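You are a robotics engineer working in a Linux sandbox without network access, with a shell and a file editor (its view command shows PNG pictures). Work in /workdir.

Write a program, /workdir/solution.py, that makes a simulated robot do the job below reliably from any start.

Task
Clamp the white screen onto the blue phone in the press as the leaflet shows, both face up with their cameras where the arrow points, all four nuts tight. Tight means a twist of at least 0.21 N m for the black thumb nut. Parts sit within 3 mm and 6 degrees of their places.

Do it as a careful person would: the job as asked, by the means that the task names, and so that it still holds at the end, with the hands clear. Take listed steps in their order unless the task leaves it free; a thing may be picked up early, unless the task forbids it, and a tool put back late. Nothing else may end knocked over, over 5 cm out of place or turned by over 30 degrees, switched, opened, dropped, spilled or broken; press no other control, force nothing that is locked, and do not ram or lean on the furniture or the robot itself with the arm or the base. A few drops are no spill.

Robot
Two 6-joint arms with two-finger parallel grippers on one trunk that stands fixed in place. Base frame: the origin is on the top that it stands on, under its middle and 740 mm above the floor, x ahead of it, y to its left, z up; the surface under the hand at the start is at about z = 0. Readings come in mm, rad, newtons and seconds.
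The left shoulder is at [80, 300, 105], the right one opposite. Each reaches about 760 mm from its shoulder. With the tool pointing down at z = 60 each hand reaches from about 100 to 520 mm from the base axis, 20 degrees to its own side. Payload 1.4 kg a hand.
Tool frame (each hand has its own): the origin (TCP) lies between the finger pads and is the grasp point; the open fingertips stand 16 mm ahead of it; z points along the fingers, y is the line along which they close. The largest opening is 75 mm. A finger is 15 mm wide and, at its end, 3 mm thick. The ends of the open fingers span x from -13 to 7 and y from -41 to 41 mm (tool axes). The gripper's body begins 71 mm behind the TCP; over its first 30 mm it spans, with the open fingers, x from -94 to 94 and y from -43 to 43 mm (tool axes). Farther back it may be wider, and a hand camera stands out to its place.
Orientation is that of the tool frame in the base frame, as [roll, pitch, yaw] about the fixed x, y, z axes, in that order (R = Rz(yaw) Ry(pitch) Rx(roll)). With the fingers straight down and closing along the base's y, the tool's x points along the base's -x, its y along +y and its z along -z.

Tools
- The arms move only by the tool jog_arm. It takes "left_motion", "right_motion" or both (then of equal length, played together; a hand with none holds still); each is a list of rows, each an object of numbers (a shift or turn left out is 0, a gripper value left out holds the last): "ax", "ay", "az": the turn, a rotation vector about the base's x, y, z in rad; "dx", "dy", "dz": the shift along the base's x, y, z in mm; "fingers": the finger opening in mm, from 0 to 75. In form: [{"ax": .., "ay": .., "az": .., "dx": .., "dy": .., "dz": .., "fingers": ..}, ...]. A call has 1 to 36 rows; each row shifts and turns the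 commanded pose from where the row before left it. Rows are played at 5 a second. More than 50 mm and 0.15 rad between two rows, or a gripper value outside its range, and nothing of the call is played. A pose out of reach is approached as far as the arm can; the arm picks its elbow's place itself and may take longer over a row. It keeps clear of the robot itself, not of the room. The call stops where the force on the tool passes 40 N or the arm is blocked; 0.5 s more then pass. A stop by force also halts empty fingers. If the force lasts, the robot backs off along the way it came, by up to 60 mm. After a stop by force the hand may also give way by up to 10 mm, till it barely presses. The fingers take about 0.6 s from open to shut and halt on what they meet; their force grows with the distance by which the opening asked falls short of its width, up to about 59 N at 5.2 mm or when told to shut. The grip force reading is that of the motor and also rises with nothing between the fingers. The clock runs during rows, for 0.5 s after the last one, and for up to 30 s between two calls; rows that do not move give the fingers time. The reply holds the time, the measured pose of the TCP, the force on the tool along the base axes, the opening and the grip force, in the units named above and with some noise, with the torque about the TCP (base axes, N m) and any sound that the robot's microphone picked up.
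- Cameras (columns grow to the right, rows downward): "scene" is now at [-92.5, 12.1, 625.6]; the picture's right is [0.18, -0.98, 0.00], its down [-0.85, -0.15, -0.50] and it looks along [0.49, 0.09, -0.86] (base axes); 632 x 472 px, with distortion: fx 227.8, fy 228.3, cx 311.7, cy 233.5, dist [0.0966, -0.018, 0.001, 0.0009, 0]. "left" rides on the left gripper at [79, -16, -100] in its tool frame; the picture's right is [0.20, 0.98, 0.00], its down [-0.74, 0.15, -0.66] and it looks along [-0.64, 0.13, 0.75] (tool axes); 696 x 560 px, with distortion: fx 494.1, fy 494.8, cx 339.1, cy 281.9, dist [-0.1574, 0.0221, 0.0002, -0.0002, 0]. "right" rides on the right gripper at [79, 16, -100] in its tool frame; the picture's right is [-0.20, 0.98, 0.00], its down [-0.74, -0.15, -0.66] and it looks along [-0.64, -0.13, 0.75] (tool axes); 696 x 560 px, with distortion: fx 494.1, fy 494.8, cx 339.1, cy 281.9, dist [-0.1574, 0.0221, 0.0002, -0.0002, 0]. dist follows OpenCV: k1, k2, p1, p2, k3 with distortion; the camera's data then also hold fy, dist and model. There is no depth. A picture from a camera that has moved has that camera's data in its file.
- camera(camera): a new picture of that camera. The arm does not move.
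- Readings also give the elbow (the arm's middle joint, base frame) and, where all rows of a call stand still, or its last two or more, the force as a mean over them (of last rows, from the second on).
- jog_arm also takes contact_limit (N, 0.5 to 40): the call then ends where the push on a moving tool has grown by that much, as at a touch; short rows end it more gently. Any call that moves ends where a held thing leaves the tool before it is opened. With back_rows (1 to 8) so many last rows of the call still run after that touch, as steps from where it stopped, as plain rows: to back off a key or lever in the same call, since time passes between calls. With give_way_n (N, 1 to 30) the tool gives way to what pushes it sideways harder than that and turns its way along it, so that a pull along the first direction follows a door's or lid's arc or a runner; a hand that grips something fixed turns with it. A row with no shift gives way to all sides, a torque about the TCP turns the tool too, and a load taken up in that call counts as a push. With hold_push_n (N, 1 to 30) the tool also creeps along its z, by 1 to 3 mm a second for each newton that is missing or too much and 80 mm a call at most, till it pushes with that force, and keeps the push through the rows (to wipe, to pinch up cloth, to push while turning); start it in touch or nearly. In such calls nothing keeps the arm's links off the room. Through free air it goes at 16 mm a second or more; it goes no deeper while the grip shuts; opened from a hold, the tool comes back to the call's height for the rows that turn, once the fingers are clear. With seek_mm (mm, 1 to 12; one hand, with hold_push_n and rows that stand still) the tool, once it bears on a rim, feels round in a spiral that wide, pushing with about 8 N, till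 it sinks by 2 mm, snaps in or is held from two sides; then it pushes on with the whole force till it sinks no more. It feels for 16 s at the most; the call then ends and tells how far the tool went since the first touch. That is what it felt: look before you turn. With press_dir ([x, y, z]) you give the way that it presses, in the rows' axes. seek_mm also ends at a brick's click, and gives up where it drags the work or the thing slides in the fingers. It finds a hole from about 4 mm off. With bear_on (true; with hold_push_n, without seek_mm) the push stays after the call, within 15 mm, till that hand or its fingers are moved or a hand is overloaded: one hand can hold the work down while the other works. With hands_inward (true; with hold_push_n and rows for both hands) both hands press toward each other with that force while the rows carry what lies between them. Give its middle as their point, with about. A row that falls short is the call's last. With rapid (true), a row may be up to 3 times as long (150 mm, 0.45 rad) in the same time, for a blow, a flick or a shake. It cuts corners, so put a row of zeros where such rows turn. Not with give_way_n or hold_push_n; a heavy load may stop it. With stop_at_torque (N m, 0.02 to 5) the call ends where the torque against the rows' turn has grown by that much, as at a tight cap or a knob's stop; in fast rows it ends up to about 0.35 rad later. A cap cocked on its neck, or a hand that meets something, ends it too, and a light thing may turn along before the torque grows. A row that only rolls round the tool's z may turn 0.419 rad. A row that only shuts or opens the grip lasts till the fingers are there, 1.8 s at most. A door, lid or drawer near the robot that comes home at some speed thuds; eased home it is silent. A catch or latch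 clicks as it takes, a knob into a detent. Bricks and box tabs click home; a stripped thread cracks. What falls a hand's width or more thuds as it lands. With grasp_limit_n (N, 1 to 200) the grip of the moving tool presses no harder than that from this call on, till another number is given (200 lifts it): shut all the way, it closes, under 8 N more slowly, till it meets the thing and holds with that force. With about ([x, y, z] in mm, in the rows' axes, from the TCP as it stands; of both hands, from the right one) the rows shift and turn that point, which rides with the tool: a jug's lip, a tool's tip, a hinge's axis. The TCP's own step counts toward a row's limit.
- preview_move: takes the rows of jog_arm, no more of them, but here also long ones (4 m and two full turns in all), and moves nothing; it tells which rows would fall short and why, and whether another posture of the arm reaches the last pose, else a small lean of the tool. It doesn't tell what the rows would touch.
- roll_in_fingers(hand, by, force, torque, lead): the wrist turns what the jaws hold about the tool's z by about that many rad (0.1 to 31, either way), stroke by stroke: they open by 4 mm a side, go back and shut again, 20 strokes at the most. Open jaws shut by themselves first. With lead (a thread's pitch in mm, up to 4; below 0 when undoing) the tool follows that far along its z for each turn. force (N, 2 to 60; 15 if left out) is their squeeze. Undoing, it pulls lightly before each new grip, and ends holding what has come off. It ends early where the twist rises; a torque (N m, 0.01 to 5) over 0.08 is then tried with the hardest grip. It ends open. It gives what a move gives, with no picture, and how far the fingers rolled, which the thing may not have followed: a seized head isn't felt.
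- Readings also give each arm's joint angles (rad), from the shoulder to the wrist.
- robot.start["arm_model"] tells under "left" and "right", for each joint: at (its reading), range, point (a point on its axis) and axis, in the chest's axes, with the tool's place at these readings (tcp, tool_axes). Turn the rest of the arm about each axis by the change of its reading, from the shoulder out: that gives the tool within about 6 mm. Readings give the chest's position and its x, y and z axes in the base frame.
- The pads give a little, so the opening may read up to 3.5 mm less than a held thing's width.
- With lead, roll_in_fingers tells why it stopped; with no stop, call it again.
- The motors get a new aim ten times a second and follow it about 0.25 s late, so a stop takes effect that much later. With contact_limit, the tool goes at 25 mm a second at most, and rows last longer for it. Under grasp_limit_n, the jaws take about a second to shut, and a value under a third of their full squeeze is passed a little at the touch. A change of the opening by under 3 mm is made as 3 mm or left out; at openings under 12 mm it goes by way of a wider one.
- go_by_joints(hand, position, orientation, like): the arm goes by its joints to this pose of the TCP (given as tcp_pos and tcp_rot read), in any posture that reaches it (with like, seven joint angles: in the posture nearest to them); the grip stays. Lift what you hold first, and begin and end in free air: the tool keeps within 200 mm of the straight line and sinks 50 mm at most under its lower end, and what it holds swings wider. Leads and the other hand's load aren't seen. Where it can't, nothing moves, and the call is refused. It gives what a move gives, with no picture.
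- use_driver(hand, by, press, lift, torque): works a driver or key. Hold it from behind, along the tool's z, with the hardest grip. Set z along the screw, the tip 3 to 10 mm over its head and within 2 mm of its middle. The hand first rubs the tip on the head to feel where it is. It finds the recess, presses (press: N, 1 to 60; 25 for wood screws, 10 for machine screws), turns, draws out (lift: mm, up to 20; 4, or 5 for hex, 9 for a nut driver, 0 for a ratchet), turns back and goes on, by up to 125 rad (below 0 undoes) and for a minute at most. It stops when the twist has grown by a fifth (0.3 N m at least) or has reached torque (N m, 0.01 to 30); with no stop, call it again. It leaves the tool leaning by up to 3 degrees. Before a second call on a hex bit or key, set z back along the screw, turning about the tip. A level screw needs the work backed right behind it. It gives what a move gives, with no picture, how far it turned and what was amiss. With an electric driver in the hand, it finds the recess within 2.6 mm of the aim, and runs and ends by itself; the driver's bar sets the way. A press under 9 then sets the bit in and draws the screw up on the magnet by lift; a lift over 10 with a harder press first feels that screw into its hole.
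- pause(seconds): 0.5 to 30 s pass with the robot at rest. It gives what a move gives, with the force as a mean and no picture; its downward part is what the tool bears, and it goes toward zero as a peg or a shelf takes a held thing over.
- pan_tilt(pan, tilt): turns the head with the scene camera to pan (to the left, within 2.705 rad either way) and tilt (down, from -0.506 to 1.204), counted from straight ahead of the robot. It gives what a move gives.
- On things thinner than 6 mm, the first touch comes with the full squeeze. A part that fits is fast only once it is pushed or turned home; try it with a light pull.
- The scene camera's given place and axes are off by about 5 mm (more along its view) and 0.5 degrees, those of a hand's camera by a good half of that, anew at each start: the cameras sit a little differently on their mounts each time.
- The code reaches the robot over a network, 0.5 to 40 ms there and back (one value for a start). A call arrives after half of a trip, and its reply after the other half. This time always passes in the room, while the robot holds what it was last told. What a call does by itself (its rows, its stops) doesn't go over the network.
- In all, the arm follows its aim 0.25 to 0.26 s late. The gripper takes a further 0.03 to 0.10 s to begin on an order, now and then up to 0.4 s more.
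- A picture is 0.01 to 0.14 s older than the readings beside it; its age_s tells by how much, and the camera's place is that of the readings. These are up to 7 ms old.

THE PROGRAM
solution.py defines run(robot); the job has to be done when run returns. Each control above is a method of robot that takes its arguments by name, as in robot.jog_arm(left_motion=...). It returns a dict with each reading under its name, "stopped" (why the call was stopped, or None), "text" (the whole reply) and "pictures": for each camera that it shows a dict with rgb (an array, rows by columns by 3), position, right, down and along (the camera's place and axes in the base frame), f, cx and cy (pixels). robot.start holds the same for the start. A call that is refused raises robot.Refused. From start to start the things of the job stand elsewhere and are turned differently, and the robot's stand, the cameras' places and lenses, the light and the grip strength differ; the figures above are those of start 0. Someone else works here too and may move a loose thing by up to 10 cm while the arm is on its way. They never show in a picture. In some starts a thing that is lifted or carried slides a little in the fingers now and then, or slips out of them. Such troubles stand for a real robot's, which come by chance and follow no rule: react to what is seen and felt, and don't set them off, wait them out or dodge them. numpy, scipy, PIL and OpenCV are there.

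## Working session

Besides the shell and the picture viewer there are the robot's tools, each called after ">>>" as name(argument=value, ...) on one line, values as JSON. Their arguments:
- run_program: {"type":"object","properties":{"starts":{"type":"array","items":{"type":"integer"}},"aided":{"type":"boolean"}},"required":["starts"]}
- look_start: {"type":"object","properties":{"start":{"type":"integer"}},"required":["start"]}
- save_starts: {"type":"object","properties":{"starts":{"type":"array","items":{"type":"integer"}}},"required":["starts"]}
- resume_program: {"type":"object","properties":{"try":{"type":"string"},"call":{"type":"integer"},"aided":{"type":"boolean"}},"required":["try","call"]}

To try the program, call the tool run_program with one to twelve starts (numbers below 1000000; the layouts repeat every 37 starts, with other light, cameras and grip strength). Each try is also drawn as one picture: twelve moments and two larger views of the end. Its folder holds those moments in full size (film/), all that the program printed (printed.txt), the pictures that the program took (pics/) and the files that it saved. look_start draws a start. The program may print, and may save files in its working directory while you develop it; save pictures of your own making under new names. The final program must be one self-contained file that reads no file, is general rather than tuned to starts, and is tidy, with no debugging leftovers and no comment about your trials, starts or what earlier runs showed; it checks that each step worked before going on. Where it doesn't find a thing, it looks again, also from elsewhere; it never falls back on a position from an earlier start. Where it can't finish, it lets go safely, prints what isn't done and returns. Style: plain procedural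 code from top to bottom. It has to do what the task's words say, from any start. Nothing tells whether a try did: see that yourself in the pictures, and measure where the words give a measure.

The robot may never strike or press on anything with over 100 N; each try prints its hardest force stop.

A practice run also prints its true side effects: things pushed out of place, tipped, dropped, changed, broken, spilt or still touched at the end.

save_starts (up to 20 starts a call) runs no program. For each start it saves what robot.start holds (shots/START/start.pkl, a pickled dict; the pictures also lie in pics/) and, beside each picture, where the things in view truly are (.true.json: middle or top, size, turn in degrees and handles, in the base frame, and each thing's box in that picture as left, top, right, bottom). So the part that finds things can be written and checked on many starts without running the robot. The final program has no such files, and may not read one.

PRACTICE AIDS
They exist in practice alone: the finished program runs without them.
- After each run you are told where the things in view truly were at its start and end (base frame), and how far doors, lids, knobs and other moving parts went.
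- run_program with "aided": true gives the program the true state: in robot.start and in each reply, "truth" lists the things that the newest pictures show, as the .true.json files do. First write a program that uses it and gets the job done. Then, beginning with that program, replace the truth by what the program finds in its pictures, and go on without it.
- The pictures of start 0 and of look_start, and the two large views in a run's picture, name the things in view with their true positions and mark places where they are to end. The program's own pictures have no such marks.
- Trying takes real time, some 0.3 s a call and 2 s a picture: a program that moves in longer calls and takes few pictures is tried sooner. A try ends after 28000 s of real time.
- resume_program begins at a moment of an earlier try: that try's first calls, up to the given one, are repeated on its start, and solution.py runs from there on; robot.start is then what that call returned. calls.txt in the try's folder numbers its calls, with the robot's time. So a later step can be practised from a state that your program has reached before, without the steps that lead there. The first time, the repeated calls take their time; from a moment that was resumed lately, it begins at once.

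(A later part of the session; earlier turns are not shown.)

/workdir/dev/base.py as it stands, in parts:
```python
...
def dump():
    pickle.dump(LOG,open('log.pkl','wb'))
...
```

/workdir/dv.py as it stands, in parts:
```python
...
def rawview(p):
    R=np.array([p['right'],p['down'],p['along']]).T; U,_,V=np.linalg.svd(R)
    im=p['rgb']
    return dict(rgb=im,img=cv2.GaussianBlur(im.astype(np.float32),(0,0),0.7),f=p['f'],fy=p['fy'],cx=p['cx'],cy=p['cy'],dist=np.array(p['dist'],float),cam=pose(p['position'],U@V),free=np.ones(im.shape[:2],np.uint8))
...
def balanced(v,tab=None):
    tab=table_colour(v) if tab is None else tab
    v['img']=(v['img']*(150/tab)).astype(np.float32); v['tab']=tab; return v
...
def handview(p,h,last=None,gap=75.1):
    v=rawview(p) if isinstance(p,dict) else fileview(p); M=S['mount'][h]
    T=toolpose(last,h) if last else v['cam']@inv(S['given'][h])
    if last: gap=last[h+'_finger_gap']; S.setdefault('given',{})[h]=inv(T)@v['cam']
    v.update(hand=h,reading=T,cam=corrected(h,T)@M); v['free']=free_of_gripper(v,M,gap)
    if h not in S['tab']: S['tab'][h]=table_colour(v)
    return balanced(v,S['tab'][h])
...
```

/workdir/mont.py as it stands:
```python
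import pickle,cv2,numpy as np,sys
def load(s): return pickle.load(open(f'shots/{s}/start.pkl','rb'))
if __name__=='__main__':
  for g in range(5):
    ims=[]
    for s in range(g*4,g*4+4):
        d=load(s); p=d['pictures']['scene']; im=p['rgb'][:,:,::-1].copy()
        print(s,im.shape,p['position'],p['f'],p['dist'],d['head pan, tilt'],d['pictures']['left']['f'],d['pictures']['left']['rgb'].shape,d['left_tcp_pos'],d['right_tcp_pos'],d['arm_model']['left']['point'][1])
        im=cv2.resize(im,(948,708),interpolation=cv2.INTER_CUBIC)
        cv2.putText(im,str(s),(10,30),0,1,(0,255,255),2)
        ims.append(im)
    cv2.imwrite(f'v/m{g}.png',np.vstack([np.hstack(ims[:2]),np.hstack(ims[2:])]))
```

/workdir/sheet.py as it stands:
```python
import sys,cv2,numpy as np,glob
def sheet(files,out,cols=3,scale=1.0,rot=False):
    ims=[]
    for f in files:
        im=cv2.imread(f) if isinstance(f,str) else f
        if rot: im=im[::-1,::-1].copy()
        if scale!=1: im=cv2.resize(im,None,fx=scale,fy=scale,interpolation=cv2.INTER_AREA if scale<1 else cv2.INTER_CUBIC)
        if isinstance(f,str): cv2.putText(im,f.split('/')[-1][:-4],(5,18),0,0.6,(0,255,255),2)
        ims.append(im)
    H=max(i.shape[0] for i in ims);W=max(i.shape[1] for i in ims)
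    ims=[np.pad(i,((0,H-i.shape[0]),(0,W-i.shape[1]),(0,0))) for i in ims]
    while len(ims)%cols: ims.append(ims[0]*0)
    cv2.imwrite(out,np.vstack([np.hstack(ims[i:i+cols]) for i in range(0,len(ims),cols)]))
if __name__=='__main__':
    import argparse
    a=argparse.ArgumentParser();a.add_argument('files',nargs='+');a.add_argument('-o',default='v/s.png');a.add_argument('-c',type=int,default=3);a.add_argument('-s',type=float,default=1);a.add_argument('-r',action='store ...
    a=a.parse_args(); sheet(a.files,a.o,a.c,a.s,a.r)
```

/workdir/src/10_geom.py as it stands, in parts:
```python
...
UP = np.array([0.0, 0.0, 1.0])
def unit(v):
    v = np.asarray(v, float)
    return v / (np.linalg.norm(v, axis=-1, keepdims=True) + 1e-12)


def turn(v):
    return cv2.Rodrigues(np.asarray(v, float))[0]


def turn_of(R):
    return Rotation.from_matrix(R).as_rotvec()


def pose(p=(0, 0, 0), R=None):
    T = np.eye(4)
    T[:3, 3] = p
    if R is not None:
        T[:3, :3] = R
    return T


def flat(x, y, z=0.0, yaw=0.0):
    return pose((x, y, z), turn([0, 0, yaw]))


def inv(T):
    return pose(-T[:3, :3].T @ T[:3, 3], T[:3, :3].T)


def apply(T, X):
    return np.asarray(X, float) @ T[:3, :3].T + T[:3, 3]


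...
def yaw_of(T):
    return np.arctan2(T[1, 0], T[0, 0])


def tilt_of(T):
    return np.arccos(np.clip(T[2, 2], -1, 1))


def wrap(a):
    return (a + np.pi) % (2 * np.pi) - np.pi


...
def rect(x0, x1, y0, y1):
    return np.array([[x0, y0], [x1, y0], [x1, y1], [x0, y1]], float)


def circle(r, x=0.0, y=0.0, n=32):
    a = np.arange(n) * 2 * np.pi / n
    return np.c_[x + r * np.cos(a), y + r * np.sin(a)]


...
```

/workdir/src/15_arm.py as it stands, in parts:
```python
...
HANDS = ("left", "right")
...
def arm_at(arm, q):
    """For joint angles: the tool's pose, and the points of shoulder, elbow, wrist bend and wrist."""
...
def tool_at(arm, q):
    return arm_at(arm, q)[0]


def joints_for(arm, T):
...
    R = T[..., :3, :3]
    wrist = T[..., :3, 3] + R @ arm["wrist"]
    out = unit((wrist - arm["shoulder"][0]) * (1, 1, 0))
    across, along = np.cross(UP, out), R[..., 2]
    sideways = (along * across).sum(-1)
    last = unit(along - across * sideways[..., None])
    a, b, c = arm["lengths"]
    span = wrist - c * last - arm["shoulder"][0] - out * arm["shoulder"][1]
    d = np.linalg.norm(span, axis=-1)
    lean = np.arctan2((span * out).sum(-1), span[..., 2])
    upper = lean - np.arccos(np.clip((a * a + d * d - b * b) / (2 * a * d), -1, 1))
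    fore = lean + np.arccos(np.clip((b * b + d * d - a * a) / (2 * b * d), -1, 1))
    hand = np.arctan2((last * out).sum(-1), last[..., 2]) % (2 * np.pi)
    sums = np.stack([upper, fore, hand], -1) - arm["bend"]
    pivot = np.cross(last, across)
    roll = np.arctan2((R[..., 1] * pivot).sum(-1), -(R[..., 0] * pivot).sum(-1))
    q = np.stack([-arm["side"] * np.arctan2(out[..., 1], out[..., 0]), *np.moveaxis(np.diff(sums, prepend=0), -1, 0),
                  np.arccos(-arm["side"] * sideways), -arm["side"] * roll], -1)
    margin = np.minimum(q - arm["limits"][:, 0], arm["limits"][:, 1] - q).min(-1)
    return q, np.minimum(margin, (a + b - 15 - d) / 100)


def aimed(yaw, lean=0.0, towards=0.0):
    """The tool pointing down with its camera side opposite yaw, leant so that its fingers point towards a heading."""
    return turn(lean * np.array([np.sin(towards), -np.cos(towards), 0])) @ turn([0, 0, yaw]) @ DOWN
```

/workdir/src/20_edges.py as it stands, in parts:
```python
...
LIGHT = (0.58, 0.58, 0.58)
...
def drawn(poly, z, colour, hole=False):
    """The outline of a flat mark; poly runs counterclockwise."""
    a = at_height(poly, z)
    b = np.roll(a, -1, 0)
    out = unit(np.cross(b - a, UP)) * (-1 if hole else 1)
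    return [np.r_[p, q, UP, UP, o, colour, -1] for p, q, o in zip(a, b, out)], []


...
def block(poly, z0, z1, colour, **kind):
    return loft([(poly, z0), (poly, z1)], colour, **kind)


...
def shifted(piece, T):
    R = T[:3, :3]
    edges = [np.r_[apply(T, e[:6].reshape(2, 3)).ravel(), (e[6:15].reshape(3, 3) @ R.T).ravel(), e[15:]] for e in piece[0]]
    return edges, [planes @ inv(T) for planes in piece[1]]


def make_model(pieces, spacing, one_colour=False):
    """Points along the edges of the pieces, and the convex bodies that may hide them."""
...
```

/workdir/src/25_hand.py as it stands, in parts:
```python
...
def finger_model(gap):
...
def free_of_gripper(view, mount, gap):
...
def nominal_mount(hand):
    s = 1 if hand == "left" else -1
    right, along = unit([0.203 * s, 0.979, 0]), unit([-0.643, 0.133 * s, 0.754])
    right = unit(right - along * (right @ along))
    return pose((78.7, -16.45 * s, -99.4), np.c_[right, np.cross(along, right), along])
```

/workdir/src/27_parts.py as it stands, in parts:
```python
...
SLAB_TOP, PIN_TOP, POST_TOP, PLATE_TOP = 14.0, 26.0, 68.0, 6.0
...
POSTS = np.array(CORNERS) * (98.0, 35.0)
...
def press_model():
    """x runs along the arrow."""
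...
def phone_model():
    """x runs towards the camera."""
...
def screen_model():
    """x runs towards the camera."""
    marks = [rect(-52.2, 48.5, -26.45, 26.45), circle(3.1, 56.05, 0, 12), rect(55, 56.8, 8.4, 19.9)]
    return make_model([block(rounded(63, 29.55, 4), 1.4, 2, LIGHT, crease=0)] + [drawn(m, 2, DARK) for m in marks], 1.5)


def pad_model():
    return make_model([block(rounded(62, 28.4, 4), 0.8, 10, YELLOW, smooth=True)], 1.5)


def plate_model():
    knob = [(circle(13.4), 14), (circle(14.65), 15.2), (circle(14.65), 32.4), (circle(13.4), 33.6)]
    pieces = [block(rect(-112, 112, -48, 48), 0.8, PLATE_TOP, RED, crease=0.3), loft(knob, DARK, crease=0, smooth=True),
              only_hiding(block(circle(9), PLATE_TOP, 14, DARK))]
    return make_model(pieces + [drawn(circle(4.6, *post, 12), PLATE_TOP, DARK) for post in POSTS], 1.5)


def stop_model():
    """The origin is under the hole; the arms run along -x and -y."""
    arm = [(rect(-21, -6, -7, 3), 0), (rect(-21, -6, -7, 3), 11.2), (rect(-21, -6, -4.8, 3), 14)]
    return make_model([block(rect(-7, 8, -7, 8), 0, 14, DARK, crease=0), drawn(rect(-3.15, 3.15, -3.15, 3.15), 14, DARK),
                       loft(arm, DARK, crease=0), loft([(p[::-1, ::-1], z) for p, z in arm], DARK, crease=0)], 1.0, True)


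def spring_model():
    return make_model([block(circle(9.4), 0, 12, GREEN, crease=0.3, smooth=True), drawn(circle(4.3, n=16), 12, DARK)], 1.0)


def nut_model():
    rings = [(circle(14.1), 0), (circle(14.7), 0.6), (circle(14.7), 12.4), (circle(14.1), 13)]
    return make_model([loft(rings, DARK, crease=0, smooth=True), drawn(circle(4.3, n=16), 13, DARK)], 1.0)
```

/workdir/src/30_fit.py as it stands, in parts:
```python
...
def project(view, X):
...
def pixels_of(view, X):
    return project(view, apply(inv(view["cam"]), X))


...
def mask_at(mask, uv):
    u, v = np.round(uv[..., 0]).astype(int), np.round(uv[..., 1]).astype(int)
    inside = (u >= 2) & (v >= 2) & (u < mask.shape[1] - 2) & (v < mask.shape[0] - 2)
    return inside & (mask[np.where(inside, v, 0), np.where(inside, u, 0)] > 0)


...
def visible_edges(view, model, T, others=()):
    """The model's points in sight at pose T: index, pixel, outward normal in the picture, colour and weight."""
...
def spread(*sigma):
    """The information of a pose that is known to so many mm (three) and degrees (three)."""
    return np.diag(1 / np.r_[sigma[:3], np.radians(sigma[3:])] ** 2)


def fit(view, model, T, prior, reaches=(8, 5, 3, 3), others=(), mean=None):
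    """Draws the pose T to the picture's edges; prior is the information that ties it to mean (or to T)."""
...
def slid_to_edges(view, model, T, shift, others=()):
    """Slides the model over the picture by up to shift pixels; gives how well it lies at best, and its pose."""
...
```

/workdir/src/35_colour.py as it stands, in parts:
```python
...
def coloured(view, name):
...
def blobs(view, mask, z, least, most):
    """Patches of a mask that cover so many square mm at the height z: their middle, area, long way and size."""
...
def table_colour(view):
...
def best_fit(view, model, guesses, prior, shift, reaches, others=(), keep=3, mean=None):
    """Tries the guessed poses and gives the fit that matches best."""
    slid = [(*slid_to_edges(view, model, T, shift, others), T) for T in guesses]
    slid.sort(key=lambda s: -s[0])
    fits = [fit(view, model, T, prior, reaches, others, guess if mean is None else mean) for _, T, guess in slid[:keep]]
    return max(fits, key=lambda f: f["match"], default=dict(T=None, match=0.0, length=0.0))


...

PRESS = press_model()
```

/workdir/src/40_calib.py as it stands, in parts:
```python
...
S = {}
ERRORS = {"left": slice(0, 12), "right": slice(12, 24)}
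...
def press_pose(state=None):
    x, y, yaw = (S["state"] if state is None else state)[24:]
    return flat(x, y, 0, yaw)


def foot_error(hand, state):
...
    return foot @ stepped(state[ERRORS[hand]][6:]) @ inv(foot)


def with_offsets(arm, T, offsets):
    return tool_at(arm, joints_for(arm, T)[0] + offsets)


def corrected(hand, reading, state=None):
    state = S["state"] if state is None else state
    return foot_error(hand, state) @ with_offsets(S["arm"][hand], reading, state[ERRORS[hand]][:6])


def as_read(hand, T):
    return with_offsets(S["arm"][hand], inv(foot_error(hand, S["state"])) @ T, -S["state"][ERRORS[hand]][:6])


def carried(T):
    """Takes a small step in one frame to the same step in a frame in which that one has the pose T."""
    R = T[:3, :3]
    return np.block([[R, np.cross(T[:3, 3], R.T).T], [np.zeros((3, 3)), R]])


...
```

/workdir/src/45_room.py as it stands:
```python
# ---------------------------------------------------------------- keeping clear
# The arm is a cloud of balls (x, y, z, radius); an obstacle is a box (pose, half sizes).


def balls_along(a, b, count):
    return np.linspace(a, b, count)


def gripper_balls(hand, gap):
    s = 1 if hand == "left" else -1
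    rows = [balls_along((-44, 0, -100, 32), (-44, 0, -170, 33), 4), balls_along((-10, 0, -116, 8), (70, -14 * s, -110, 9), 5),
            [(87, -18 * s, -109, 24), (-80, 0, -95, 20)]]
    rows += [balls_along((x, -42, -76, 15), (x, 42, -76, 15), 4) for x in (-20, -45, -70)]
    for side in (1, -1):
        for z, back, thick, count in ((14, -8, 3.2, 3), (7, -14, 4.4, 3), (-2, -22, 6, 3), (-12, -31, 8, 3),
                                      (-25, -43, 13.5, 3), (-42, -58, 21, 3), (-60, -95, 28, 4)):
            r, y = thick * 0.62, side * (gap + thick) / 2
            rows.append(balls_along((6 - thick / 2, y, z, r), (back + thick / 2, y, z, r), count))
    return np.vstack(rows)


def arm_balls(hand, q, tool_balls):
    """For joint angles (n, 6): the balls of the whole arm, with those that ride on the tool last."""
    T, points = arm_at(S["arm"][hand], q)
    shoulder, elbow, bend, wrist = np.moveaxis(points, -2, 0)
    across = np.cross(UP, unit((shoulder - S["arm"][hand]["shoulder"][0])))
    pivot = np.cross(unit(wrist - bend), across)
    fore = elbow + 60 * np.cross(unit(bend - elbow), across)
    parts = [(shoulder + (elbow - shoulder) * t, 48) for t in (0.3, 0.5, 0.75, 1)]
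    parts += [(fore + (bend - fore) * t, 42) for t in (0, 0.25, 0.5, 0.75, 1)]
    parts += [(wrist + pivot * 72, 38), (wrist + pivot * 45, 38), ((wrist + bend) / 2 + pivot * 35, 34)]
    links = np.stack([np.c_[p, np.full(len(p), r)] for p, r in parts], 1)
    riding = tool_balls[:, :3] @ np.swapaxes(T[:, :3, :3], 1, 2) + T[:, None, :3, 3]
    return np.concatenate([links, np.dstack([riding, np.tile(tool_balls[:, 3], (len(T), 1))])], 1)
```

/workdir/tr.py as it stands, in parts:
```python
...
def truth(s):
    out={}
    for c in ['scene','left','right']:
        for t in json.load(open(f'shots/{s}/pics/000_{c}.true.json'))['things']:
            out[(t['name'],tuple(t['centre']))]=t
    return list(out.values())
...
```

View /workdir/v/s.png

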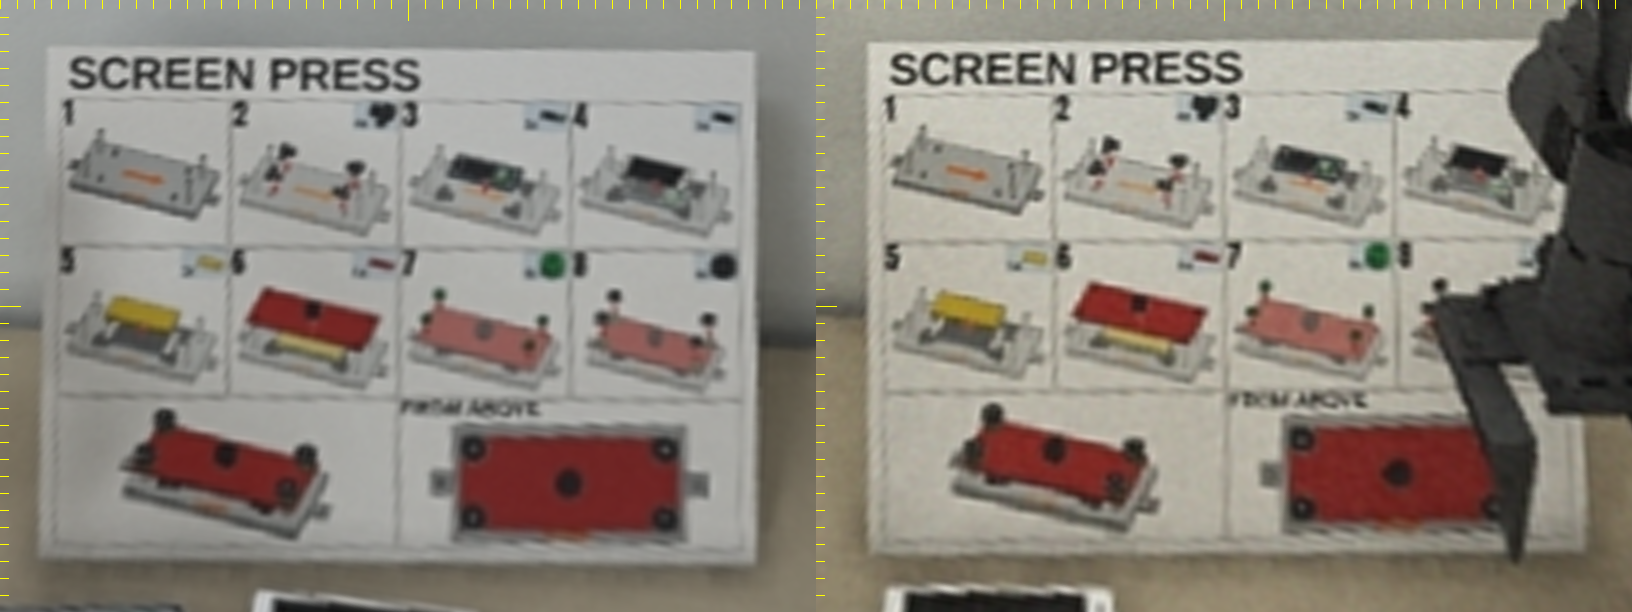

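```bash
cd /workdir; cat >> src/27_parts.py <<'E'


LEAFLET_FACE = pose((0, -96, 2), turn([np.radians(62), 0, 0]))


def leaflet_model():
    pictures = [rect(34, 166, 15, 74), np.array([[-89, 141], [-22, 123], [-9, 141], [-76, 158]]),
                np.array([[-155, 59], [-60, 28], [-45, 56], [-135, 78]])]
    pieces = [block(rect(-210, 210, 0, 298), -2, 0, LIGHT, crease=0)] + [drawn(p, 0, (0, -0.7, -0.7)) for p in pictures]
    return make_model([shifted(piece, LEAFLET_FACE) for piece in pieces], 4)


def part_kind(model, low, high, count, width, squeeze, **more):
    """A kind of part: its box, how many there are, its width in the fingers and the force that holds it."""
    return dict(model=model, low=np.array(low, float), high=np.array(high, float), count=count, width=width,
                squeeze=squeeze, **more)


PRESS, LEAFLET = press_model(), leaflet_model()
KINDS = {"stop": part_kind(stop_model(), (-21, -21, 0), (8, 8, 14), 4, 29, 30, colour="dark"),
         "phone": part_kind(phone_model(), (-63, -29.5, 0), (63, 29.5, 8), 1, 59, 25, colour="dark"),
         "screen": part_kind(screen_model(), (-63, -29.5, 0), (63, 29.5, 2), 1, 59, 15, colour="dark"),
         "pad": part_kind(pad_model(), (-62, -28.5, 0), (62, 28.5, 10), 1, 57, 8, colour="yellow"),
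         "plate": part_kind(plate_model(), (-112, -48, 0), (112, 48, PLATE_TOP), 1, 29.5, 45, colour="red"),
         "spring": part_kind(spring_model(), (-9.5, -9.5, 0), (9.5, 9.5, 12), 4, 19, 8, colour="green"),
         "nut": part_kind(nut_model(), (-15, -15, 0), (15, 15, 13), 4, 30, 25, colour="dark")}
E
python3 - <<'E'
s=open('src/35_colour.py').read()
s=s.replace('''

PRESS = press_model()
''','''

def find_leaflet(view, press):
    guesses = [press @ flat(x, 282) for x in range(-180, 181, 30)]
    return best_fit(view, LEAFLET, guesses, spread(40, 15, 5, 0.7, 0.7, 4), 10, (6, 4, 3, 2, 2))
''')
open('src/35_colour.py','w').write(s)
E
cat > t18.py <<'E'
from dv import *
import mont,tr
Ps=pickle.load(open('press.pkl','rb')); out={}
for s in range(37):
    d=mont.load(s); v=balanced(rawview(d['pictures']['scene'])); T=tr.truth(s); lf=[t for t in T if t['name']=='leaflet']
    r=find_leaflet(v,Ps[s]); out[s]=r['T']; Q=inv(Ps[s])@r['T']
    print(s,'%.2f'%r['match'],Q[:3,3].round(),'%.0f'%np.degrees(yaw_of(Q)),[(r['T'][:2,3]-t['centre'][:2]).round() for t in lf],[(t['name'][:6],apply(inv(Ps[s]),t['centre'])[:2].round(),t['centre'][2],t['tilt'],round(t['yaw']-np.degrees(yaw_of(Ps[s])))) for t in T if 'phone' in t['name'] or 'screen' in t['name']])
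pickle.dump(out,open('leaf.pkl','wb'))
E
python3 t18.py | sed 's/array//g; s/np.float64//g'
```

```text
0 0.94 [ 22. 270.   4.] -2 [] [('blue p', ([-232.,  107.]), 15.0, 0, 1), ('white ', ([-71., 111.]), 12.0, 0, -5)]
1 0.90 [-32. 280.   5.] 4 [([-3., -0.])] [('blue p', ([-231.,   60.]), 9.0, 11, -6), ('white ', ([-59., 108.]), 12.0, 0, 5)]
2 0.90 [  3. 290.   6.] -0 [([ 1., -7.])] [('blue p', ([-255.,   67.]), 10.0, 13, -16), ('white ', ([ -9., 116.]), 10.0, 7, 8)]
3 0.87 [-21. 298.  -2.] 0 [] [('blue p', ([-225.,  133.]), 14.0, 16, -10), ('white ', ([-75., 102.]), 11.0, 20, -2)]
4 0.74 [-20. 288.   5.] 0 [] [('blue p', ([-226.,  101.]), 15.0, 0, 38), ('white ', ([-64., 128.]), 12.0, 0, -2)]
5 0.81 [ -2. 288.   9.] 0 [] [('blue p', ([-205.,  128.]), 14.0, 15, 8), ('white ', ([-49., 129.]), 12.0, 0, 2)]
6 0.87 [-25. 274.   6.] -3 [] [('blue p', ([-220.,   25.]), 4.0, 0, -24), ('white ', ([-65., 120.]), 12.0, 0, 1)]
7 0.74 [-95. 282.  12.] 1 [([-7., -1.])] [('blue p', ([-211.,   81.]), 15.0, 0, -1), ('white ', ([-44.,  92.]), 10.0, 14, 7)]
8 0.84 [-83. 283.   6.] 1 [([-5.,  6.])] [('blue p', ([-250.,  108.]), 15.0, 7, 10), ('white ', ([-89., 123.]), 12.0, 7, 1)]
9 0.91 [-46. 288.   7.] 0 [([5., 0.])] [('blue p', ([-227.,  124.]), 14.0, 14, -14), ('white ', ([-32.,  84.]), 9.0, 16, 3)]
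10 0.85 [-31. 290.   9.] -0 [([4., 9.])] [('blue p', ([-210.,   93.]), 15.0, 0, 7), ('white ', ([-32., 112.]), 12.0, 7, -5)]
11 0.82 [ 46. 284.   3.] -3 [([-11.,   1.])] [('blue p', ([-215.,  120.]), 15.0, 0, -7), ('white ', ([ 55., 105.]), 1.0, 0, 1)]
12 0.90 [ -8. 287.   7.] 2 [([ 1., -2.])] [('blue p', ([-218.,   75.]), 14.0, 13, -18), ('white ', ([-69.,  94.]), 11.0, 20, 1)]
13 0.90 [-61. 276.  11.] 4 [([-5., -4.])] [('blue p', ([-248.,   42.]), 5.0, 2, 19), ('white ', ([-74.,  96.]), 10.0, 14, 8)]
14 0.91 [-15. 285.  17.] 1 [] [('blue p', ([-209.,   75.]), 15.0, 0, -3), ('white ', ([-66., 105.]), 12.0, 0, 1)]
15 0.94 [-84. 268.   5.] 2 [] [('blue p', ([-225.,  106.]), 15.0, 0, -9), ('white ', ([-74.,  93.]), 10.0, 15, 5)]
16 0.79 [ 66. 269.  10.] 2 [([-2., -0.])] [('blue p', ([-234.,   28.]), 4.0, 0, -20), ('white ', ([-65., 109.]), 12.0, 0, 0)]
17 0.74 [ 21. 285.   7.] 1 [] [('blue p', ([-262.,   17.]), 4.0, 0, 10), ('white ', ([-42., 114.]), 12.0, 0, -8)]
18 0.85 [-24. 272.   8.] -2 [([-1., -1.])] [('blue p', ([-229.,   74.]), 12.0, 13, 6), ('white ', ([-82., 104.]), 12.0, 0, -5)]
19 0.90 [  7. 272.  14.] 2 [([1., 5.])] [('blue p', ([-219.,   69.]), 13.0, 14, 8), ('white ', ([-59.,  92.]), 12.0, 17, -6)]
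20 0.71 [-41. 275.   8.] -2 [] [('blue p', ([-242.,  108.]), 15.0, 0, 0), ('white ', ([-70.,  94.]), 10.0, 16, -1)]
21 0.81 [ 44. 269.   9.] 1 [([-5., -3.])] [('blue p', ([-210.,   61.]), 10.0, 13, 17), ('white ', ([-53., 113.]), 12.0, 0, -6)]
22 0.82 [  0. 285.  11.] 0 [] [('blue p', ([-216.,   51.]), 9.0, 11, 20), ('white ', ([-56., 137.]), 12.0, 0, -8)]
23 0.81 [-25. 279.   8.] 2 [([ 3., -4.])] [('blue p', ([-238.,  118.]), 15.0, 0, 8), ('white ', ([-19., 105.]), 11.0, 9, -7)]
24 0.78 [ -9. 286.  -4.] 1 [([ 1., -5.])] [('blue p', ([-192.,   -0.]), 8.0, 3, -11), ('white ', ([-75., 134.]), 12.0, 0, 1)]
25 0.90 [  1. 290.  10.] -1 [([3., 3.])] [('blue p', ([-217.,  -28.]), 4.0, 0, 12), ('white ', ([-81.,  92.]), 11.0, 14, -11)]
26 0.77 [  3. 290.   5.] -0 [([ 1., -9.])] [('blue p', ([-212.,  122.]), 15.0, 0, -6), ('white ', ([-66., 141.]), 12.0, 21, 0)]
27 0.80 [-112.  269.   15.] -1 [([-0.,  0.])] [('blue p', ([-210.,  107.]), 15.0, 0, -2), ('white ', ([-43.,  95.]), 12.0, 16, -9)]
28 0.90 [ -3. 287.  10.] 0 [([-2., 12.])] [('blue p', ([-214.,   32.]), 4.0, 0, 4), ('white ', ([-62., 113.]), 12.0, 0, 15)]
29 0.84 [  3. 283.  14.] 1 [([-4., -2.])] [('blue p', ([-237.,    9.]), 4.0, 0, -13), ('white ', ([-59., 138.]), 12.0, 0, 0)]
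30 0.89 [ 24. 272.  12.] 4 [([-1., -2.])] [('blue p', ([-225.,   13.]), 4.0, 0, -12), ('white ', ([ -1., 112.]), 9.0, 7, 6)]
31 0.85 [-16. 279.  16.] -2 [([ 4., -6.])] [('blue p', ([-225.,   98.]), 15.0, 0, -1), ('white ', ([-82., 109.]), 12.0, 0, 0)]
32 0.92 [-19. 287.   9.] 1 [] [('blue p', ([-204.,   98.]), 15.0, 0, 4), ('white ', ([-60., 113.]), 12.0, 0, 1)]
33 0.83 [-15. 276.  10.] -4 [] [('blue p', ([-255.,   67.]), 10.0, 13, -32), ('white ', ([-63., 106.]), 12.0, 0, 0)]
34 0.80 [-48. 294.  -4.] 0 [] [('blue p', ([-238.,   93.]), 15.0, 0, 9), ('white ', ([-90.,  99.]), 9.0, 16, -1)]
35 0.91 [-66. 278.   9.] -3 [] [('blue p', ([-242.,   70.]), 11.0, 13, 1), ('white ', ([-21., 106.]), 11.0, 9, -11)]
36 0.87 [  0. 291.   9.] 0 [([ 1., -4.])] [('blue p', ([-218.,   35.]), 4.0, 0, 15), ('white ', ([-79., 128.]), 12.0, 0, 0)]
```

```bash
cd /workdir; python3 - <<'E'
s=open('src/15_arm.py').read()
s=s.replace('''def joints_for(arm, T):
    """For tool poses: the joint angles and their least margin to the limits."""''','''def joints_for(arm, T):
    """The joint angles for tool poses; a pose out of reach gives a stretched arm."""''')
s=s.replace('''    q = np.stack([-arm''','''    return np.stack([-arm''').replace('''                  np.arccos(-arm["side"] * sideways)''','''                     np.arccos(-arm["side"] * sideways)''')
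a=s.index('    margin = np.minimum(q'); b=s.index('def aimed')
s=s[:a]+'\n\n'+s[b:]
open('src/15_arm.py','w').write(s)
s=open('src/40_calib.py').read()
s=s.replace("joints_for(arm, T)[0] + offsets","joints_for(arm, T) + offsets")
s=s.replace('''def carried(T):''','''def joints_of(hand, T):
    return joints_for(S["arm"][hand], inv(foot_error(hand, S["state"])) @ T)


def tool_for(hand, q):
    return foot_error(hand, S["state"]) @ tool_at(S["arm"][hand], q)


def leeway(hand, q):
    """How far these joint angles are from the limits, and the elbow from being stretched."""
    low, high = S["arm"][hand]["limits"].T + S["state"][ERRORS[hand]][:6]
    return np.minimum(q - np.maximum(low, [-1.9, -0.5, 0.6, -9, 0.5, -9]), np.minimum(high, [1.9, 9, 2.7, 9, 2.65, 9]) - q).min(-1)


def carried(T):''')
open('src/40_calib.py','w').write(s)
s=open('src/45_room.py').read()
s=s.replace('''    T, points = arm_at(S["arm"][hand], q)
    shoulder, elbow, bend, wrist = np.moveaxis(points, -2, 0)
    across = np.cross(UP, unit((shoulder - S["arm"][hand]["shoulder"][0])))
''','''    T, points = arm_at(S["arm"][hand], q)
    foot = foot_error(hand, S["state"])
    across = np.cross(UP, unit(points[:, 0] - S["arm"][hand]["shoulder"][0]))
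    T, (shoulder, elbow, bend, wrist) = foot @ T, np.moveaxis(apply(foot, points), 1, 0)
''')
s=s.replace("An obstacle","an obstacle").replace("an obstacle is a box (pose, half sizes).","an obstacle is a box with a margin.")
s=s.replace('''def balls_along(a, b, count):
    return np.linspace(a, b, count)


''','').replace('balls_along','np.linspace')
s+='''

def box(T, low, high, margin=0.0):
    low, high = np.array(low, float), np.array(high, float)
    return inv(T @ pose((low + high) / 2)), (high - low) / 2, margin


def part_boxes(part):
    kind, T = KINDS[part["kind"]], part["T"]
    if part["kind"] == "stop":
        return [box(T, (-7, -7, 0), (8, 8, 14)), box(T, (-21, -7, 0), (0, 3, 14)), box(T, (-7, -21, 0), (3, 0, 14))]
    if part["kind"] in ROUND:
        core = 0.4 * kind["high"][0]
        return [box(T, (-core, -core, 0), (core, core, kind["high"][2] - core), 1.2 * core)]
    knob = [box(T, (-14, -14, 0), (14, 14, 34))] if part["kind"] == "plate" else []
    return [box(T, kind["low"], kind["high"])] + knob


def fixed_boxes():
    """The walls, the next bench, the leaflet, the mast and the arms' feet."""
    P, base = press_pose(), np.eye(4)
    boxes = [box(P, (WALLS[0], -2000, -100), (2000, 2000, 1500), 14), box(P, (-2000, WALLS[1], -100), (2000, 2000, 1500), 14),
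             box(P, (-2000, -2000, -100), (-WALLS[0] - 40, 2000, 150), 14),
             box(S["leaflet"] @ LEAFLET_FACE, (-210, 0, -170), (210, 298, 0), 12),
             box(base, (-70, -25, 0), (25, 25, 800), 22), box(base, (-35, -35, 0), (35, 35, 5), 20)]
    for hand in HANDS:
        foot = pose(S["arm"][hand]["shoulder"][0] * (1, 1, 0))
        boxes += [box(foot, (-36, -100, 0), (36, 100, 12), 2), box(foot, (-15, -15, 0), (15, 15, 120), 45)]
    return boxes


def obstacles(hand, leaving=(), passing=False):
    """All that a hand must keep clear of; in passing, the press counts as a block as high as its posts."""
    P = press_pose()
    boxes = fixed_boxes() + [box(P, (-143, -12, 0), (143, 12, 9)), box(P, (-120, -60, 0), (120, 60, SLAB_TOP))]
    boxes += [box(P, (*(post - 1), 0), (*(post + 1), POST_TOP - 3), 3) for post in POSTS]
    if passing:
        boxes += [box(P, (-104, -41, 0), (104, 41, POST_TOP)), box(P, (-2000, -2000, -100), (2000, 2000, 20))]
    for part in S["parts"]:
        if part is not S["held"] and not any(part is other for other in leaving):
            boxes += part_boxes(part)
    other = other_hand(hand)
    balls = arm_balls(other, joints_now(other)[None], gripper_balls(other, 75))[0]
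    return boxes + [box(pose(b[:3]), (0, 0, 0), (0, 0, 0), b[3] + 25) for b in balls[(balls[:, 3] > 14)]]


def clearance(hand, q, tool_balls, boxes, most=25.0):
    """For joint angles (n, 6): the least distance of the arm from the boxes and of its hand from its own upper arm."""
    balls = arm_balls(hand, q, tool_balls)
    upper, riding = balls[:, :3, None], balls[:, None, 12:]
    own = np.linalg.norm(upper[..., :3] - riding[..., :3], axis=-1) - upper[..., 3] - riding[..., 3]
    least = np.minimum(own.min((1, 2)), most)
    balls = balls[:, 2:]
    low, high = (balls[..., :3] - balls[..., 3:]).min(0), (balls[..., :3] + balls[..., 3:]).max(0)
    middle, extent = (low + high) / 2, (high - low) / 2
    for into, half, margin in boxes:
        near = (np.abs(apply(into, middle)) - extent @ np.abs(into[:3, :3].T) - half).max(1) < most + margin
        if near.any():
            d = np.abs(apply(into, balls[:, near, :3])) - half
            distance = np.linalg.norm(np.maximum(d, 0), axis=-1) + np.minimum(d.max(-1), 0) - balls[:, near, 3]
            least = np.minimum(least, distance.min(1) - margin)
    return least


def load_balls():
    """The held part as balls in the tool's frame."""
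    if S["held"] is None:
        return np.zeros((0, 4))
    kind = KINDS[S["held"]["kind"]]
    xs, ys = [np.linspace(a + 3, b - 3, 2 + int((b - a) / 35)) for a, b in zip(kind["low"][:2], kind["high"][:2])]
    points = apply(inv(S["grip"]), [(x, y, 4) for x in xs for y in ys])
    return np.c_[points, np.full(len(points), 4.0)]


def between(a, b):
    return np.linspace(a, b, 2 + int(np.abs((b - a) * JOINT_REACH).max() / 12))


def route(hand, goal, gap):
    """Joint angles along a free way from where the arm is to the goal, or None."""
    start, balls = joints_now(hand), np.vstack([gripper_balls(hand, gap), load_balls()])
    boxes = obstacles(hand, passing=True)
    ends = clearance(hand, np.array([start, goal]), balls, boxes)
    draw = np.random.default_rng(0)
    ways = [[]]
    for count, scatter in ((1, 0.15), (1, 0.35), (2, 0.35), (2, 0.6)):
        along = np.sort(draw.uniform(0, 1, (150, count, 1)), 1)
        noise = draw.normal((0, -0.8, 0, 0, 0, 0), (0.4, 0.8, 0.8, 0.8, 0.3, 0.6), (150, count, 6))
        via = start + (goal - start) * along + scatter * noise
        via = via[(leeway(hand, via) > 0.05).all(1)]
        if len(via):
            via = via[(clearance(hand, via.reshape(-1, 6), balls, boxes).reshape(-1, count) > 14).all(1)]
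            length = np.linalg.norm(np.diff(via, axis=1, prepend=start[None, None] + 0 * via[:, :1],
                                            append=goal[None, None] + 0 * via[:, :1]) * JOINT_REACH, axis=2).sum(1)
            ways += list(via[np.argsort(length)[:25]])
        for way in ways:
            corners = [start, *way, goal]
            path = np.vstack([between(a, b)[1:] for a, b in zip(corners, corners[1:])])
            from_ends = [np.linalg.norm((path - end) * JOINT_REACH, axis=1) for end in (start, goal)]
            needed = np.minimum(np.minimum(ends[0] - 1 + from_ends[0] / 15, ends[1] - 1 + from_ends[1] / 15), 9)
            if (clearance(hand, path, balls, boxes) >= needed).all():
                return path
        ways = []
    return None
'''
s=s.replace('''def gripper_balls''','''WALLS = (610.0, 410.0)
JOINT_REACH = np.array([450, 450, 350, 260, 190, 110])


def gripper_balls''',1).replace("margin.\n\n\nWALLS","margin.\n\nWALLS")
open('src/45_room.py','w').write(s)
s=open('src/27_parts.py').read()
s+='ROUND = ("spring", "nut")\n'
open('src/27_parts.py','w').write(s)
E
cat > src/50_motion.py <<'E'

# ---------------------------------------------------------------- moving


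def other_hand(hand):
    return HANDS[hand == "left"]


def reading_of(hand):
    reply = S["reply"]
    return pose(reply[hand + "_tcp_pos"], Rotation.from_euler("xyz", reply[hand + "_tcp_rot"]).as_matrix())


def tool_of(hand):
    return corrected(hand, reading_of(hand))


def joints_now(hand):
    return joints_of(hand, tool_of(hand))


def gap_of(hand):
    return S["reply"][hand + "_finger_gap"]


def way_between(A, B):
    """The shift and the turn, about the base's axes, that take A to B."""
    return np.r_[B[:3, 3] - A[:3, 3], turn_of(B[:3, :3] @ A[:3, :3].T)]


def moved_by(T, way):
    return pose(T[:3, 3] + way[:3], turn(way[3:]) @ T[:3, :3])


def move(hand, poses, fingers=None, step=45.0, rest=1, **options):
    """Takes the tool through the poses; gives why it stopped, or None. S["aim"] follows the commanded pose."""
    steps, aim = [], S["aim"][hand]
    for T in poses:
        way = way_between(aim, as_read(hand, T))
        count = int(max(np.linalg.norm(way[:3]) / step, np.linalg.norm(way[3:]) / 0.145)) + 1
        steps += [way / count] * count
        aim = moved_by(aim, way)
    steps += [np.zeros(6)] * rest
    grip = {} if fingers is None else {"fingers": float(fingers)}
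    rows = [dict(zip(("dx", "dy", "dz", "ax", "ay", "az"), map(float, way)), **grip) for way in steps]
    for first in range(0, len(rows), 36):
        reply = S["reply"] = S["robot"].jog_arm(**{hand + "_motion": rows[first:first + 36]}, **options)
        if reply["stopped"] or "out of reach" in reply["text"]:
            S["aim"][hand] = reading_of(hand)
            return reply["stopped"] or "out of reach"
    S["aim"][hand] = aim
    return None


def allow_for_lag(hand):
    """In free air, takes up what the tool lacks of its aim, so that the next move makes up for it."""
    way = way_between(S["aim"][hand], reading_of(hand))
    usual = np.r_[1.5, 1.5, 1.5, 0.008, 0.008, 0.008]
    S["aim"][hand] = moved_by(S["aim"][hand], way - 0.65 * np.clip(way, -usual, usual))


def settle(hand, T, within, tries=6, fingers=None):
    """Brings the tool to T in free air, again and again until it is that near; tells whether nothing stopped it."""
    for _ in range(tries):
        if move(hand, [T], fingers):
            return False
        allow_for_lag(hand)
        miss = way_between(tool_of(hand), T)
        if np.linalg.norm(miss * (1, 1, 0.5, 50, 50, 70)) < within:
            break
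    return True


def set_fingers(hand, gap, squeeze=None, rest=3):
    limit = {} if squeeze is None else {"grasp_limit_n": squeeze}
    return move(hand, [], gap, rest=rest, **limit)


def travel(hand, T, fingers=None):
    """Takes the tool to T round all obstacles, with the other arm parked; tells whether it got there."""
    if S["parked"][hand]:
        park(other_hand(hand))
    S["parked"][hand] = False
    path = route(hand, joints_of(hand, T), gap_of(hand) if fingers is None else max(fingers, gap_of(hand)))
    return path is not None and follow(hand, path, fingers)


def follow(hand, path, fingers=None):
    poses, kept = tool_for(hand, path), [tool_of(hand)]
    for T, after in zip(poses, poses[1:]):
        way = way_between(kept[-1], after)
        if np.linalg.norm(way[:3]) > 42 or np.linalg.norm(way[3:]) > 0.135:
            kept.append(T)
    stopped = move(hand, kept[1:] + [poses[-1]], fingers, contact_limit=None) if False else move(hand, kept[1:] + [poses[-1]], fingers)
    allow_for_lag(hand)
    return not stopped


def park(hand):
    """Folds the arm up on its own side."""
    if not S["parked"][hand]:
        path = route(hand, np.array([-0.1, -0.25, 1.9, 0.9, np.pi / 2, 0]), gap_of(hand))
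        S["parked"][hand] = path is not None and follow(hand, path)
    return S["parked"][hand]
E
sed -i 's/    stopped = move(hand, kept\[1:\] + \[poses\[-1\]\], fingers, contact_limit=None) if False else /    stopped = /' src/50_motion.py
cat > src/55_see.py <<'E'

# ---------------------------------------------------------------- looking


def view_of(picture):
    axes = np.array([picture["right"], picture["down"], picture["along"]]).T
    return dict(img=cv2.GaussianBlur(picture["rgb"].astype(np.float32), (0, 0), 0.7), f=picture["f"], fy=picture["fy"],
                cx=picture["cx"], cy=picture["cy"], dist=np.array(picture["dist"], float),
                cam=pose(picture["position"], Rotation.from_matrix(axes).as_matrix()),
                free=np.ones(picture["rgb"].shape[:2], np.uint8))


def snap(camera):
    return view_of(S["robot"].camera(camera=camera)["pictures"][camera])


def with_grey_table(view, camera):
    if camera not in S["table"]:
        S["table"][camera] = table_colour(view)
    view["img"] *= (150 / S["table"][camera]).astype(np.float32)
    return view


def paint_out(view, mask, points):
    """Clears the convex hull of these points in a mask."""
    X = apply(inv(view["cam"]), points)
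    X = np.linspace(X[:, None], X[None], 7).reshape(-1, 3)
    X = X[X[:, 2] > 0.55 * np.linalg.norm(X[:, :2], axis=1)]
    if len(X) > 2:
        cv2.fillConvexPoly(mask, cv2.convexHull(np.round(project(view, X)).astype(np.int32)), 0)


def corners_of(T, low, high):
    return apply(T, [(x, y, z) for x in (low[0], high[0]) for y in (low[1], high[1]) for z in (low[2], high[2])])


def paint_out_balls(view, balls):
    X = apply(inv(view["cam"]), balls[:, :3])
    for centre, radius in zip(X, balls[:, 3]):
        if centre[2] > radius:
            ring = circle(radius * 1.15 + 3, n=12) @ unit([np.cross(centre, (0, 1, 0)), np.cross(centre, np.cross(centre, (0, 1, 0)))])
            cv2.fillConvexPoly(view["free"], cv2.convexHull(np.round(project(view, centre + ring)).astype(np.int32)), 0)


def paint_out_arms(view, own=None):
    for hand in HANDS:
        balls = arm_balls(hand, joints_now(hand)[None], gripper_balls(hand, gap_of(hand)))[0]
        foot = S["arm"][hand]["shoulder"][0]
        paint_out_balls(view, np.vstack([balls[:2] if hand == own else balls, [(*foot[:2], z, 46) for z in (30, 70, 110, 150)]]))
        paint_out(view, view["free"], corners_of(pose(foot * (1, 1, 0)), (-42, -106, 0), (42, 106, 12)))
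    paint_out_balls(view, np.array([(0, 0, 5, 50)] + [(0, 0, z, 24) for z in range(30, 450, 20)]))


def look(hand):
    view = snap(hand)
    view.update(hand=hand, reading=reading_of(hand), cam=tool_of(hand) @ S["mount"][hand])
    view["free"] = free_of_gripper(view, S["mount"][hand], gap_of(hand))
    paint_out_arms(view, hand)
    return with_grey_table(view, hand)


def look_from_head():
    view = snap("scene")
    paint_out_arms(view)
    return with_grey_table(view, "scene")


def measure_mount(hand):
    """Finds how the camera sits on the gripper from the outlines of the fingers."""
    nominal = nominal_mount(hand)
    G = carried(inv(pose(nominal[:3, 3])))
    info, T = G.T @ spread(2.5, 2.5, 3.5, 0.25, 0.25, 0.25) @ G, np.eye(4)
    for k, gap in enumerate((75, 50, 25)):
        set_fingers(hand, gap)
        view, model, mean = snap(hand), finger_model(gap_of(hand)), T
        view["cam"], view["free"][440:] = nominal, 0
        if k == 0:
            T = fit(view, model, slid_to_edges(view, model, T, 28)[1], info, (12, 8, 6, 4), mean=mean)["T"]
        found = fit(view, model, T, info, (3, 2, 2), mean=mean)
        T, info = found["T"], info + found["info"]
    S["mount"][hand] = inv(T) @ nominal
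    return found["match"] > 0.5


def in_the_way(leaving=None):
    """The models and poses of all that may hide a part."""
    return [(PRESS, press_pose())] + [(KINDS[p["kind"]]["model"], p["T"]) for p in S["parts"] if p is not leaving]


def table_mask(view):
    """The pixels in which a loose part may show."""
    mask = view["free"].copy()
    paint_out(view, mask, corners_of(S["leaflet"] @ LEAFLET_FACE, (-216, -4, -1), (216, 310, 6)))
    for part in S["parts"]:
        kind = KINDS[part["kind"]]
        if part["placed"] or part is S["held"]:
            paint_out(view, mask, corners_of(part["T"], kind["low"] - 2, kind["high"] + 2))
    return mask


def on_bench(X):
    x, y = np.abs(apply(inv(press_pose()), np.c_[np.atleast_2d(X)[:, :2], np.zeros(len(np.atleast_2d(X)))]).T[:2])
    return (x < WALLS[0] - 10) & (y < WALLS[1] - 10)


def footprint(view, kind, T):
    """The pixels that a part covers."""
    mask = np.ones_like(view["free"])
    model = KINDS[kind]["model"]
    if kind == "stop":
        for low, high in (((-7, -7, 0), (8, 8, 14)), ((-21, -6, 0), (0, 3, 13)), ((-6, -21, 0), (3, 0, 13))):
            paint_out(view, mask, corners_of(T, low, high))
    else:
        cv2.fillConvexPoly(mask, cv2.convexHull(np.round(pixels_of(view, apply(T, model["X"]))).astype(np.int32)), 0)
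    return 1 - mask


# Per kind: the height and the areas of its patch of colour, and the patch's place along the part's x.
PATCHES = {"plate": (5, 5000, 30000, 0), "pad": (8, 2500, 12000, 0), "screen": (10, 2000, 7500, -2),
           "phone": (14, 1200, 4000, -15), "nut": (7, 350, 4000, 0), "stop": (7, 300, 4000, 0), "spring": (7, 120, 1500, 0)}


def guesses_for(kind, blob):
    """Poses that a part may have where this patch of colour is, and how far it may be off them."""
    x, y = blob["at"]
    if kind in ("phone", "screen"):
        height, _, _, offset = PATCHES[kind]
        rolls = [pose((0, 0, 0), turn([np.radians(a), 0, 0])) for a in (0, -16, 16)]
        return ([flat(x, y, height, blob["yaw"] + a) @ roll @ pose((-offset, 0, -KINDS[kind]["high"][2]))
                 for a in (0, np.pi) for roll in rolls], spread(20, 20, 10, 15, 6, 15))
    if kind == "stop":
        return ([flat(x, y, 0, a) @ flat(3.5, 3.5) for a in np.arange(24) * np.pi / 12], spread(15, 15, 2.5, 0.7, 0.7, 15))
    if kind in ROUND:
        return [flat(x, y)], spread(15, 15, 2.5, 0.7, 0.7, 0.5)
    return [flat(x, y, 0, blob["yaw"] + np.radians(a)) for a in (0, -8, 8, -20, 20)], spread(40, 40, 4, 1.5, 1.5, 15)


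def fit_blob(view, kind, blob, mask):
    guesses, prior = guesses_for(kind, blob)
    scale = view["f"] / np.linalg.norm(np.r_[blob["at"], 0] - view["cam"][:3, 3])
    small = KINDS[kind]["count"] > 1
    shift = int(np.clip(scale * (max(blob["size"][0] / 2 - 12, 4) if small else 30), 6, 70))
    reaches = (6, 4, 3, 2, 2) if small else (14, 9, 6, 4, 3, 2, 2)
    found = best_fit(view, KINDS[kind]["model"], guesses, prior, shift, reaches, [(PRESS, press_pose())], keep=3 if small else 5)
    if found["match"] < 0.6:
        return None
    i = visible_edges(view, KINDS[kind]["model"], found["T"])[0]
    whole = dict(view, free=np.ones((3000, 3000), np.uint8), cx=view["cx"] + 1000, cy=view["cy"] + 1000)
    shown = len(i) / len(visible_edges(whole, KINDS[kind]["model"], found["T"])[0])
    covered = footprint(view, kind, found["T"])
    filled = mask[(covered > 0) & (view["free"] > 0)].mean() if kind not in ("phone", "screen") else 1
    if shown < (0.8 if small else 0.55) or filled < (0.7 if small else 0.6):
        return None
    return dict(found, kind=kind, covered=covered, distance=view["f"] / scale)


def spot_parts(view, kinds):
    """The loose parts of these kinds that a hand's picture shows."""
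    allowed, spotted = table_mask(view), []
    masks = {colour: coloured(view, colour) for colour in ("dark", "red", "yellow", "green")}
    for group in (["plate"], ["phone", "screen"], ["pad"], ["nut", "stop"], ["nut", "stop"], ["spring"], ["spring"]):
        if not set(group) & set(kinds) and KINDS[group[0]]["count"] > 1:
            continue
        mask = masks[KINDS[group[0]]["colour"]]
        height, least, most = PATCHES[group[0]][0], min(PATCHES[k][1] for k in group), max(PATCHES[k][2] for k in group)
        patches = cv2.morphologyEx(mask * allowed, cv2.MORPH_OPEN, np.ones((3, 3), np.uint8))
        for blob in blobs(view, patches, height, least, most):
            sight = np.r_[blob["at"], 0] - view["cam"][:3, 3]
            if not on_bench(blob["at"]) or np.linalg.norm(sight) > 600 or not mask_at(allowed | ~patches, blob["pixel"]):
                continue
            fits = [fit_blob(view, kind, blob, mask) for kind in group if PATCHES[kind][1] < blob["area"] < PATCHES[kind][2]]
            best = max(filter(None, fits), key=lambda f: f["match"], default=None)
            if best and allowed[best["covered"] > 0].mean() > 0.4:
                spotted.append(best)
                allowed = allowed * (1 - cv2.dilate(best["covered"], np.ones((7, 7), np.uint8)))
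                if best["kind"] == "plate":
                    paint_out(view, allowed, corners_of(best["T"], (-17, -17, 0), (17, 17, 36)))
    return [found for found in spotted if found["kind"] in kinds]
E
cat >> dv.py <<'E'
def state0(s,last=None):
    import mont
    S.update(pickle.load(open(f'S{s}.pkl','rb'))); S['parts']=[]; S['held']=None; S['leaflet']=pickle.load(open('leaf.pkl','rb'))[s]
def fullview(l):
    S['reply']=l['last']; v=handview(l['reply']['pictures'][l['cam']],l['cam'],l['last']); paint_out_arms(v,l['cam']); return v
E
sed -i 's/q,m=joints_for(X\[.arm.\]\[h\],Ts)/q=joints_for(X["arm"][h],Ts); m=leeway(h,q)/' dev/h.py
cat > t19.py <<'E'
from dv import *
from lg import load,pic
import tr
names={'corner stop':'stop','blue phone body':'phone','white screen':'screen','yellow foam pad':'pad','red press plate':'plate','rubber spring':'spring','black thumb nut':'nut'}
for s,run in [(0,'008_start0'),(0,'009_start0'),(1,'009_start1'),(2,'009_start2'),(3,'009_start3')]:
    state0(s); tt=0;n=0; bad=[]; miss=[]; good=0
    for k,l in enumerate(load(run)):
        if l['name'] in ('fing','b','grip'): continue
        v=fullview(l); t=time.time(); F=spot_parts(v,list(KINDS)); tt+=time.time()-t; n+=1
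        T=tr.truth(s); used=set()
        for f in F:
            c=apply(f['T'],(KINDS[f['kind']]['low']+KINDS[f['kind']]['high'])/2)
            j=min([j for j in range(len(T)) if names.get(T[j]['name'])==f['kind']],key=lambda j:np.linalg.norm(c[:2]-T[j]['centre'][:2])); d=c-T[j]['centre']; used.add(j)
            dy=np.degrees(wrap(2*(yaw_of(f['T'])-np.radians(T[j]['yaw'])))/2) if f['kind'] in('pad','plate') else np.degrees(wrap(yaw_of(f['T'])-np.radians(T[j]['yaw']))) if f['kind'] not in ROUND else 0
            if np.linalg.norm(d[:2])>9 or abs(dy)>5 or abs(np.degrees(tilt_of(f['T']))-T[j]['tilt'])>3: bad.append((k,f['kind'],c.round(),d.round(),round(dy),round(np.degrees(tilt_of(f['T']))),round(f['match'],2)))
            else: good+=1
        for j,t in enumerate(T):
            if t['name'] in names and j not in used:
                kd=KINDS[names[t['name']]]; h=(kd['high']-kd['low'])/2+3; C=corners_of(flat(*t['centre'],np.radians(t['yaw'])),-h,h)
                if mask_at(v['free'],pixels_of(v,C)).all() and apply(inv(v['cam']),C)[:,2].min()>50 and np.linalg.norm(t['centre']-v['cam'][:3,3])<500: miss.append((k,names[t['name']],t['centre'][:2]))
    print(run,'good',good,'t',tt/n,'\n bad',*bad,'\n miss',*miss)
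E
python3 t19.py | sed 's/array//g; s/np.float64//g'
```

```text
008_start0 good 26 t 1.461780211504768 
 bad 
 miss
009_start0 good 127 t 2.3425591100345957 
 bad (6, 'screen', ([441., 100.,  10.]), ([ 1.,  6., -2.]), -2, 8, (0.78)) (19, 'phone', ([424.,  95.,  15.]), ([ -12., -160.,    0.]), 175, 3, (0.69)) (27, 'phone', ([421.,  86.,  20.]), ([ -15., -169.,    5.]), 174, 4, (0.67)) (33, 'phone', ([424.,  88.,  19.]), ([ -12., -167.,    4.]), 174, 3, (0.62)) (42, 'phone', ([429., 247.,  18.]), ([-7., -8.,  3.]), 0, 1, (0.84)) (64, 'phone', ([421.,  89.,  19.]), ([ -15., -166.,    4.]), 174, 4, (0.7)) (72, 'phone', ([438., 264.,   8.]), ([ 2.,  9., -7.]), 0, 0, (0.9)) 
 miss (17, 'screen', [440.0, 94.0]) (19, 'screen', [440.0, 94.0]) (28, 'screen', [440.0, 94.0]) (30, 'screen', [440.0, 94.0]) (33, 'screen', [440.0, 94.0]) (64, 'screen', [440.0, 94.0]) (68, 'screen', [440.0, 94.0])
009_start1 good 1 t 2.8614047982475976 
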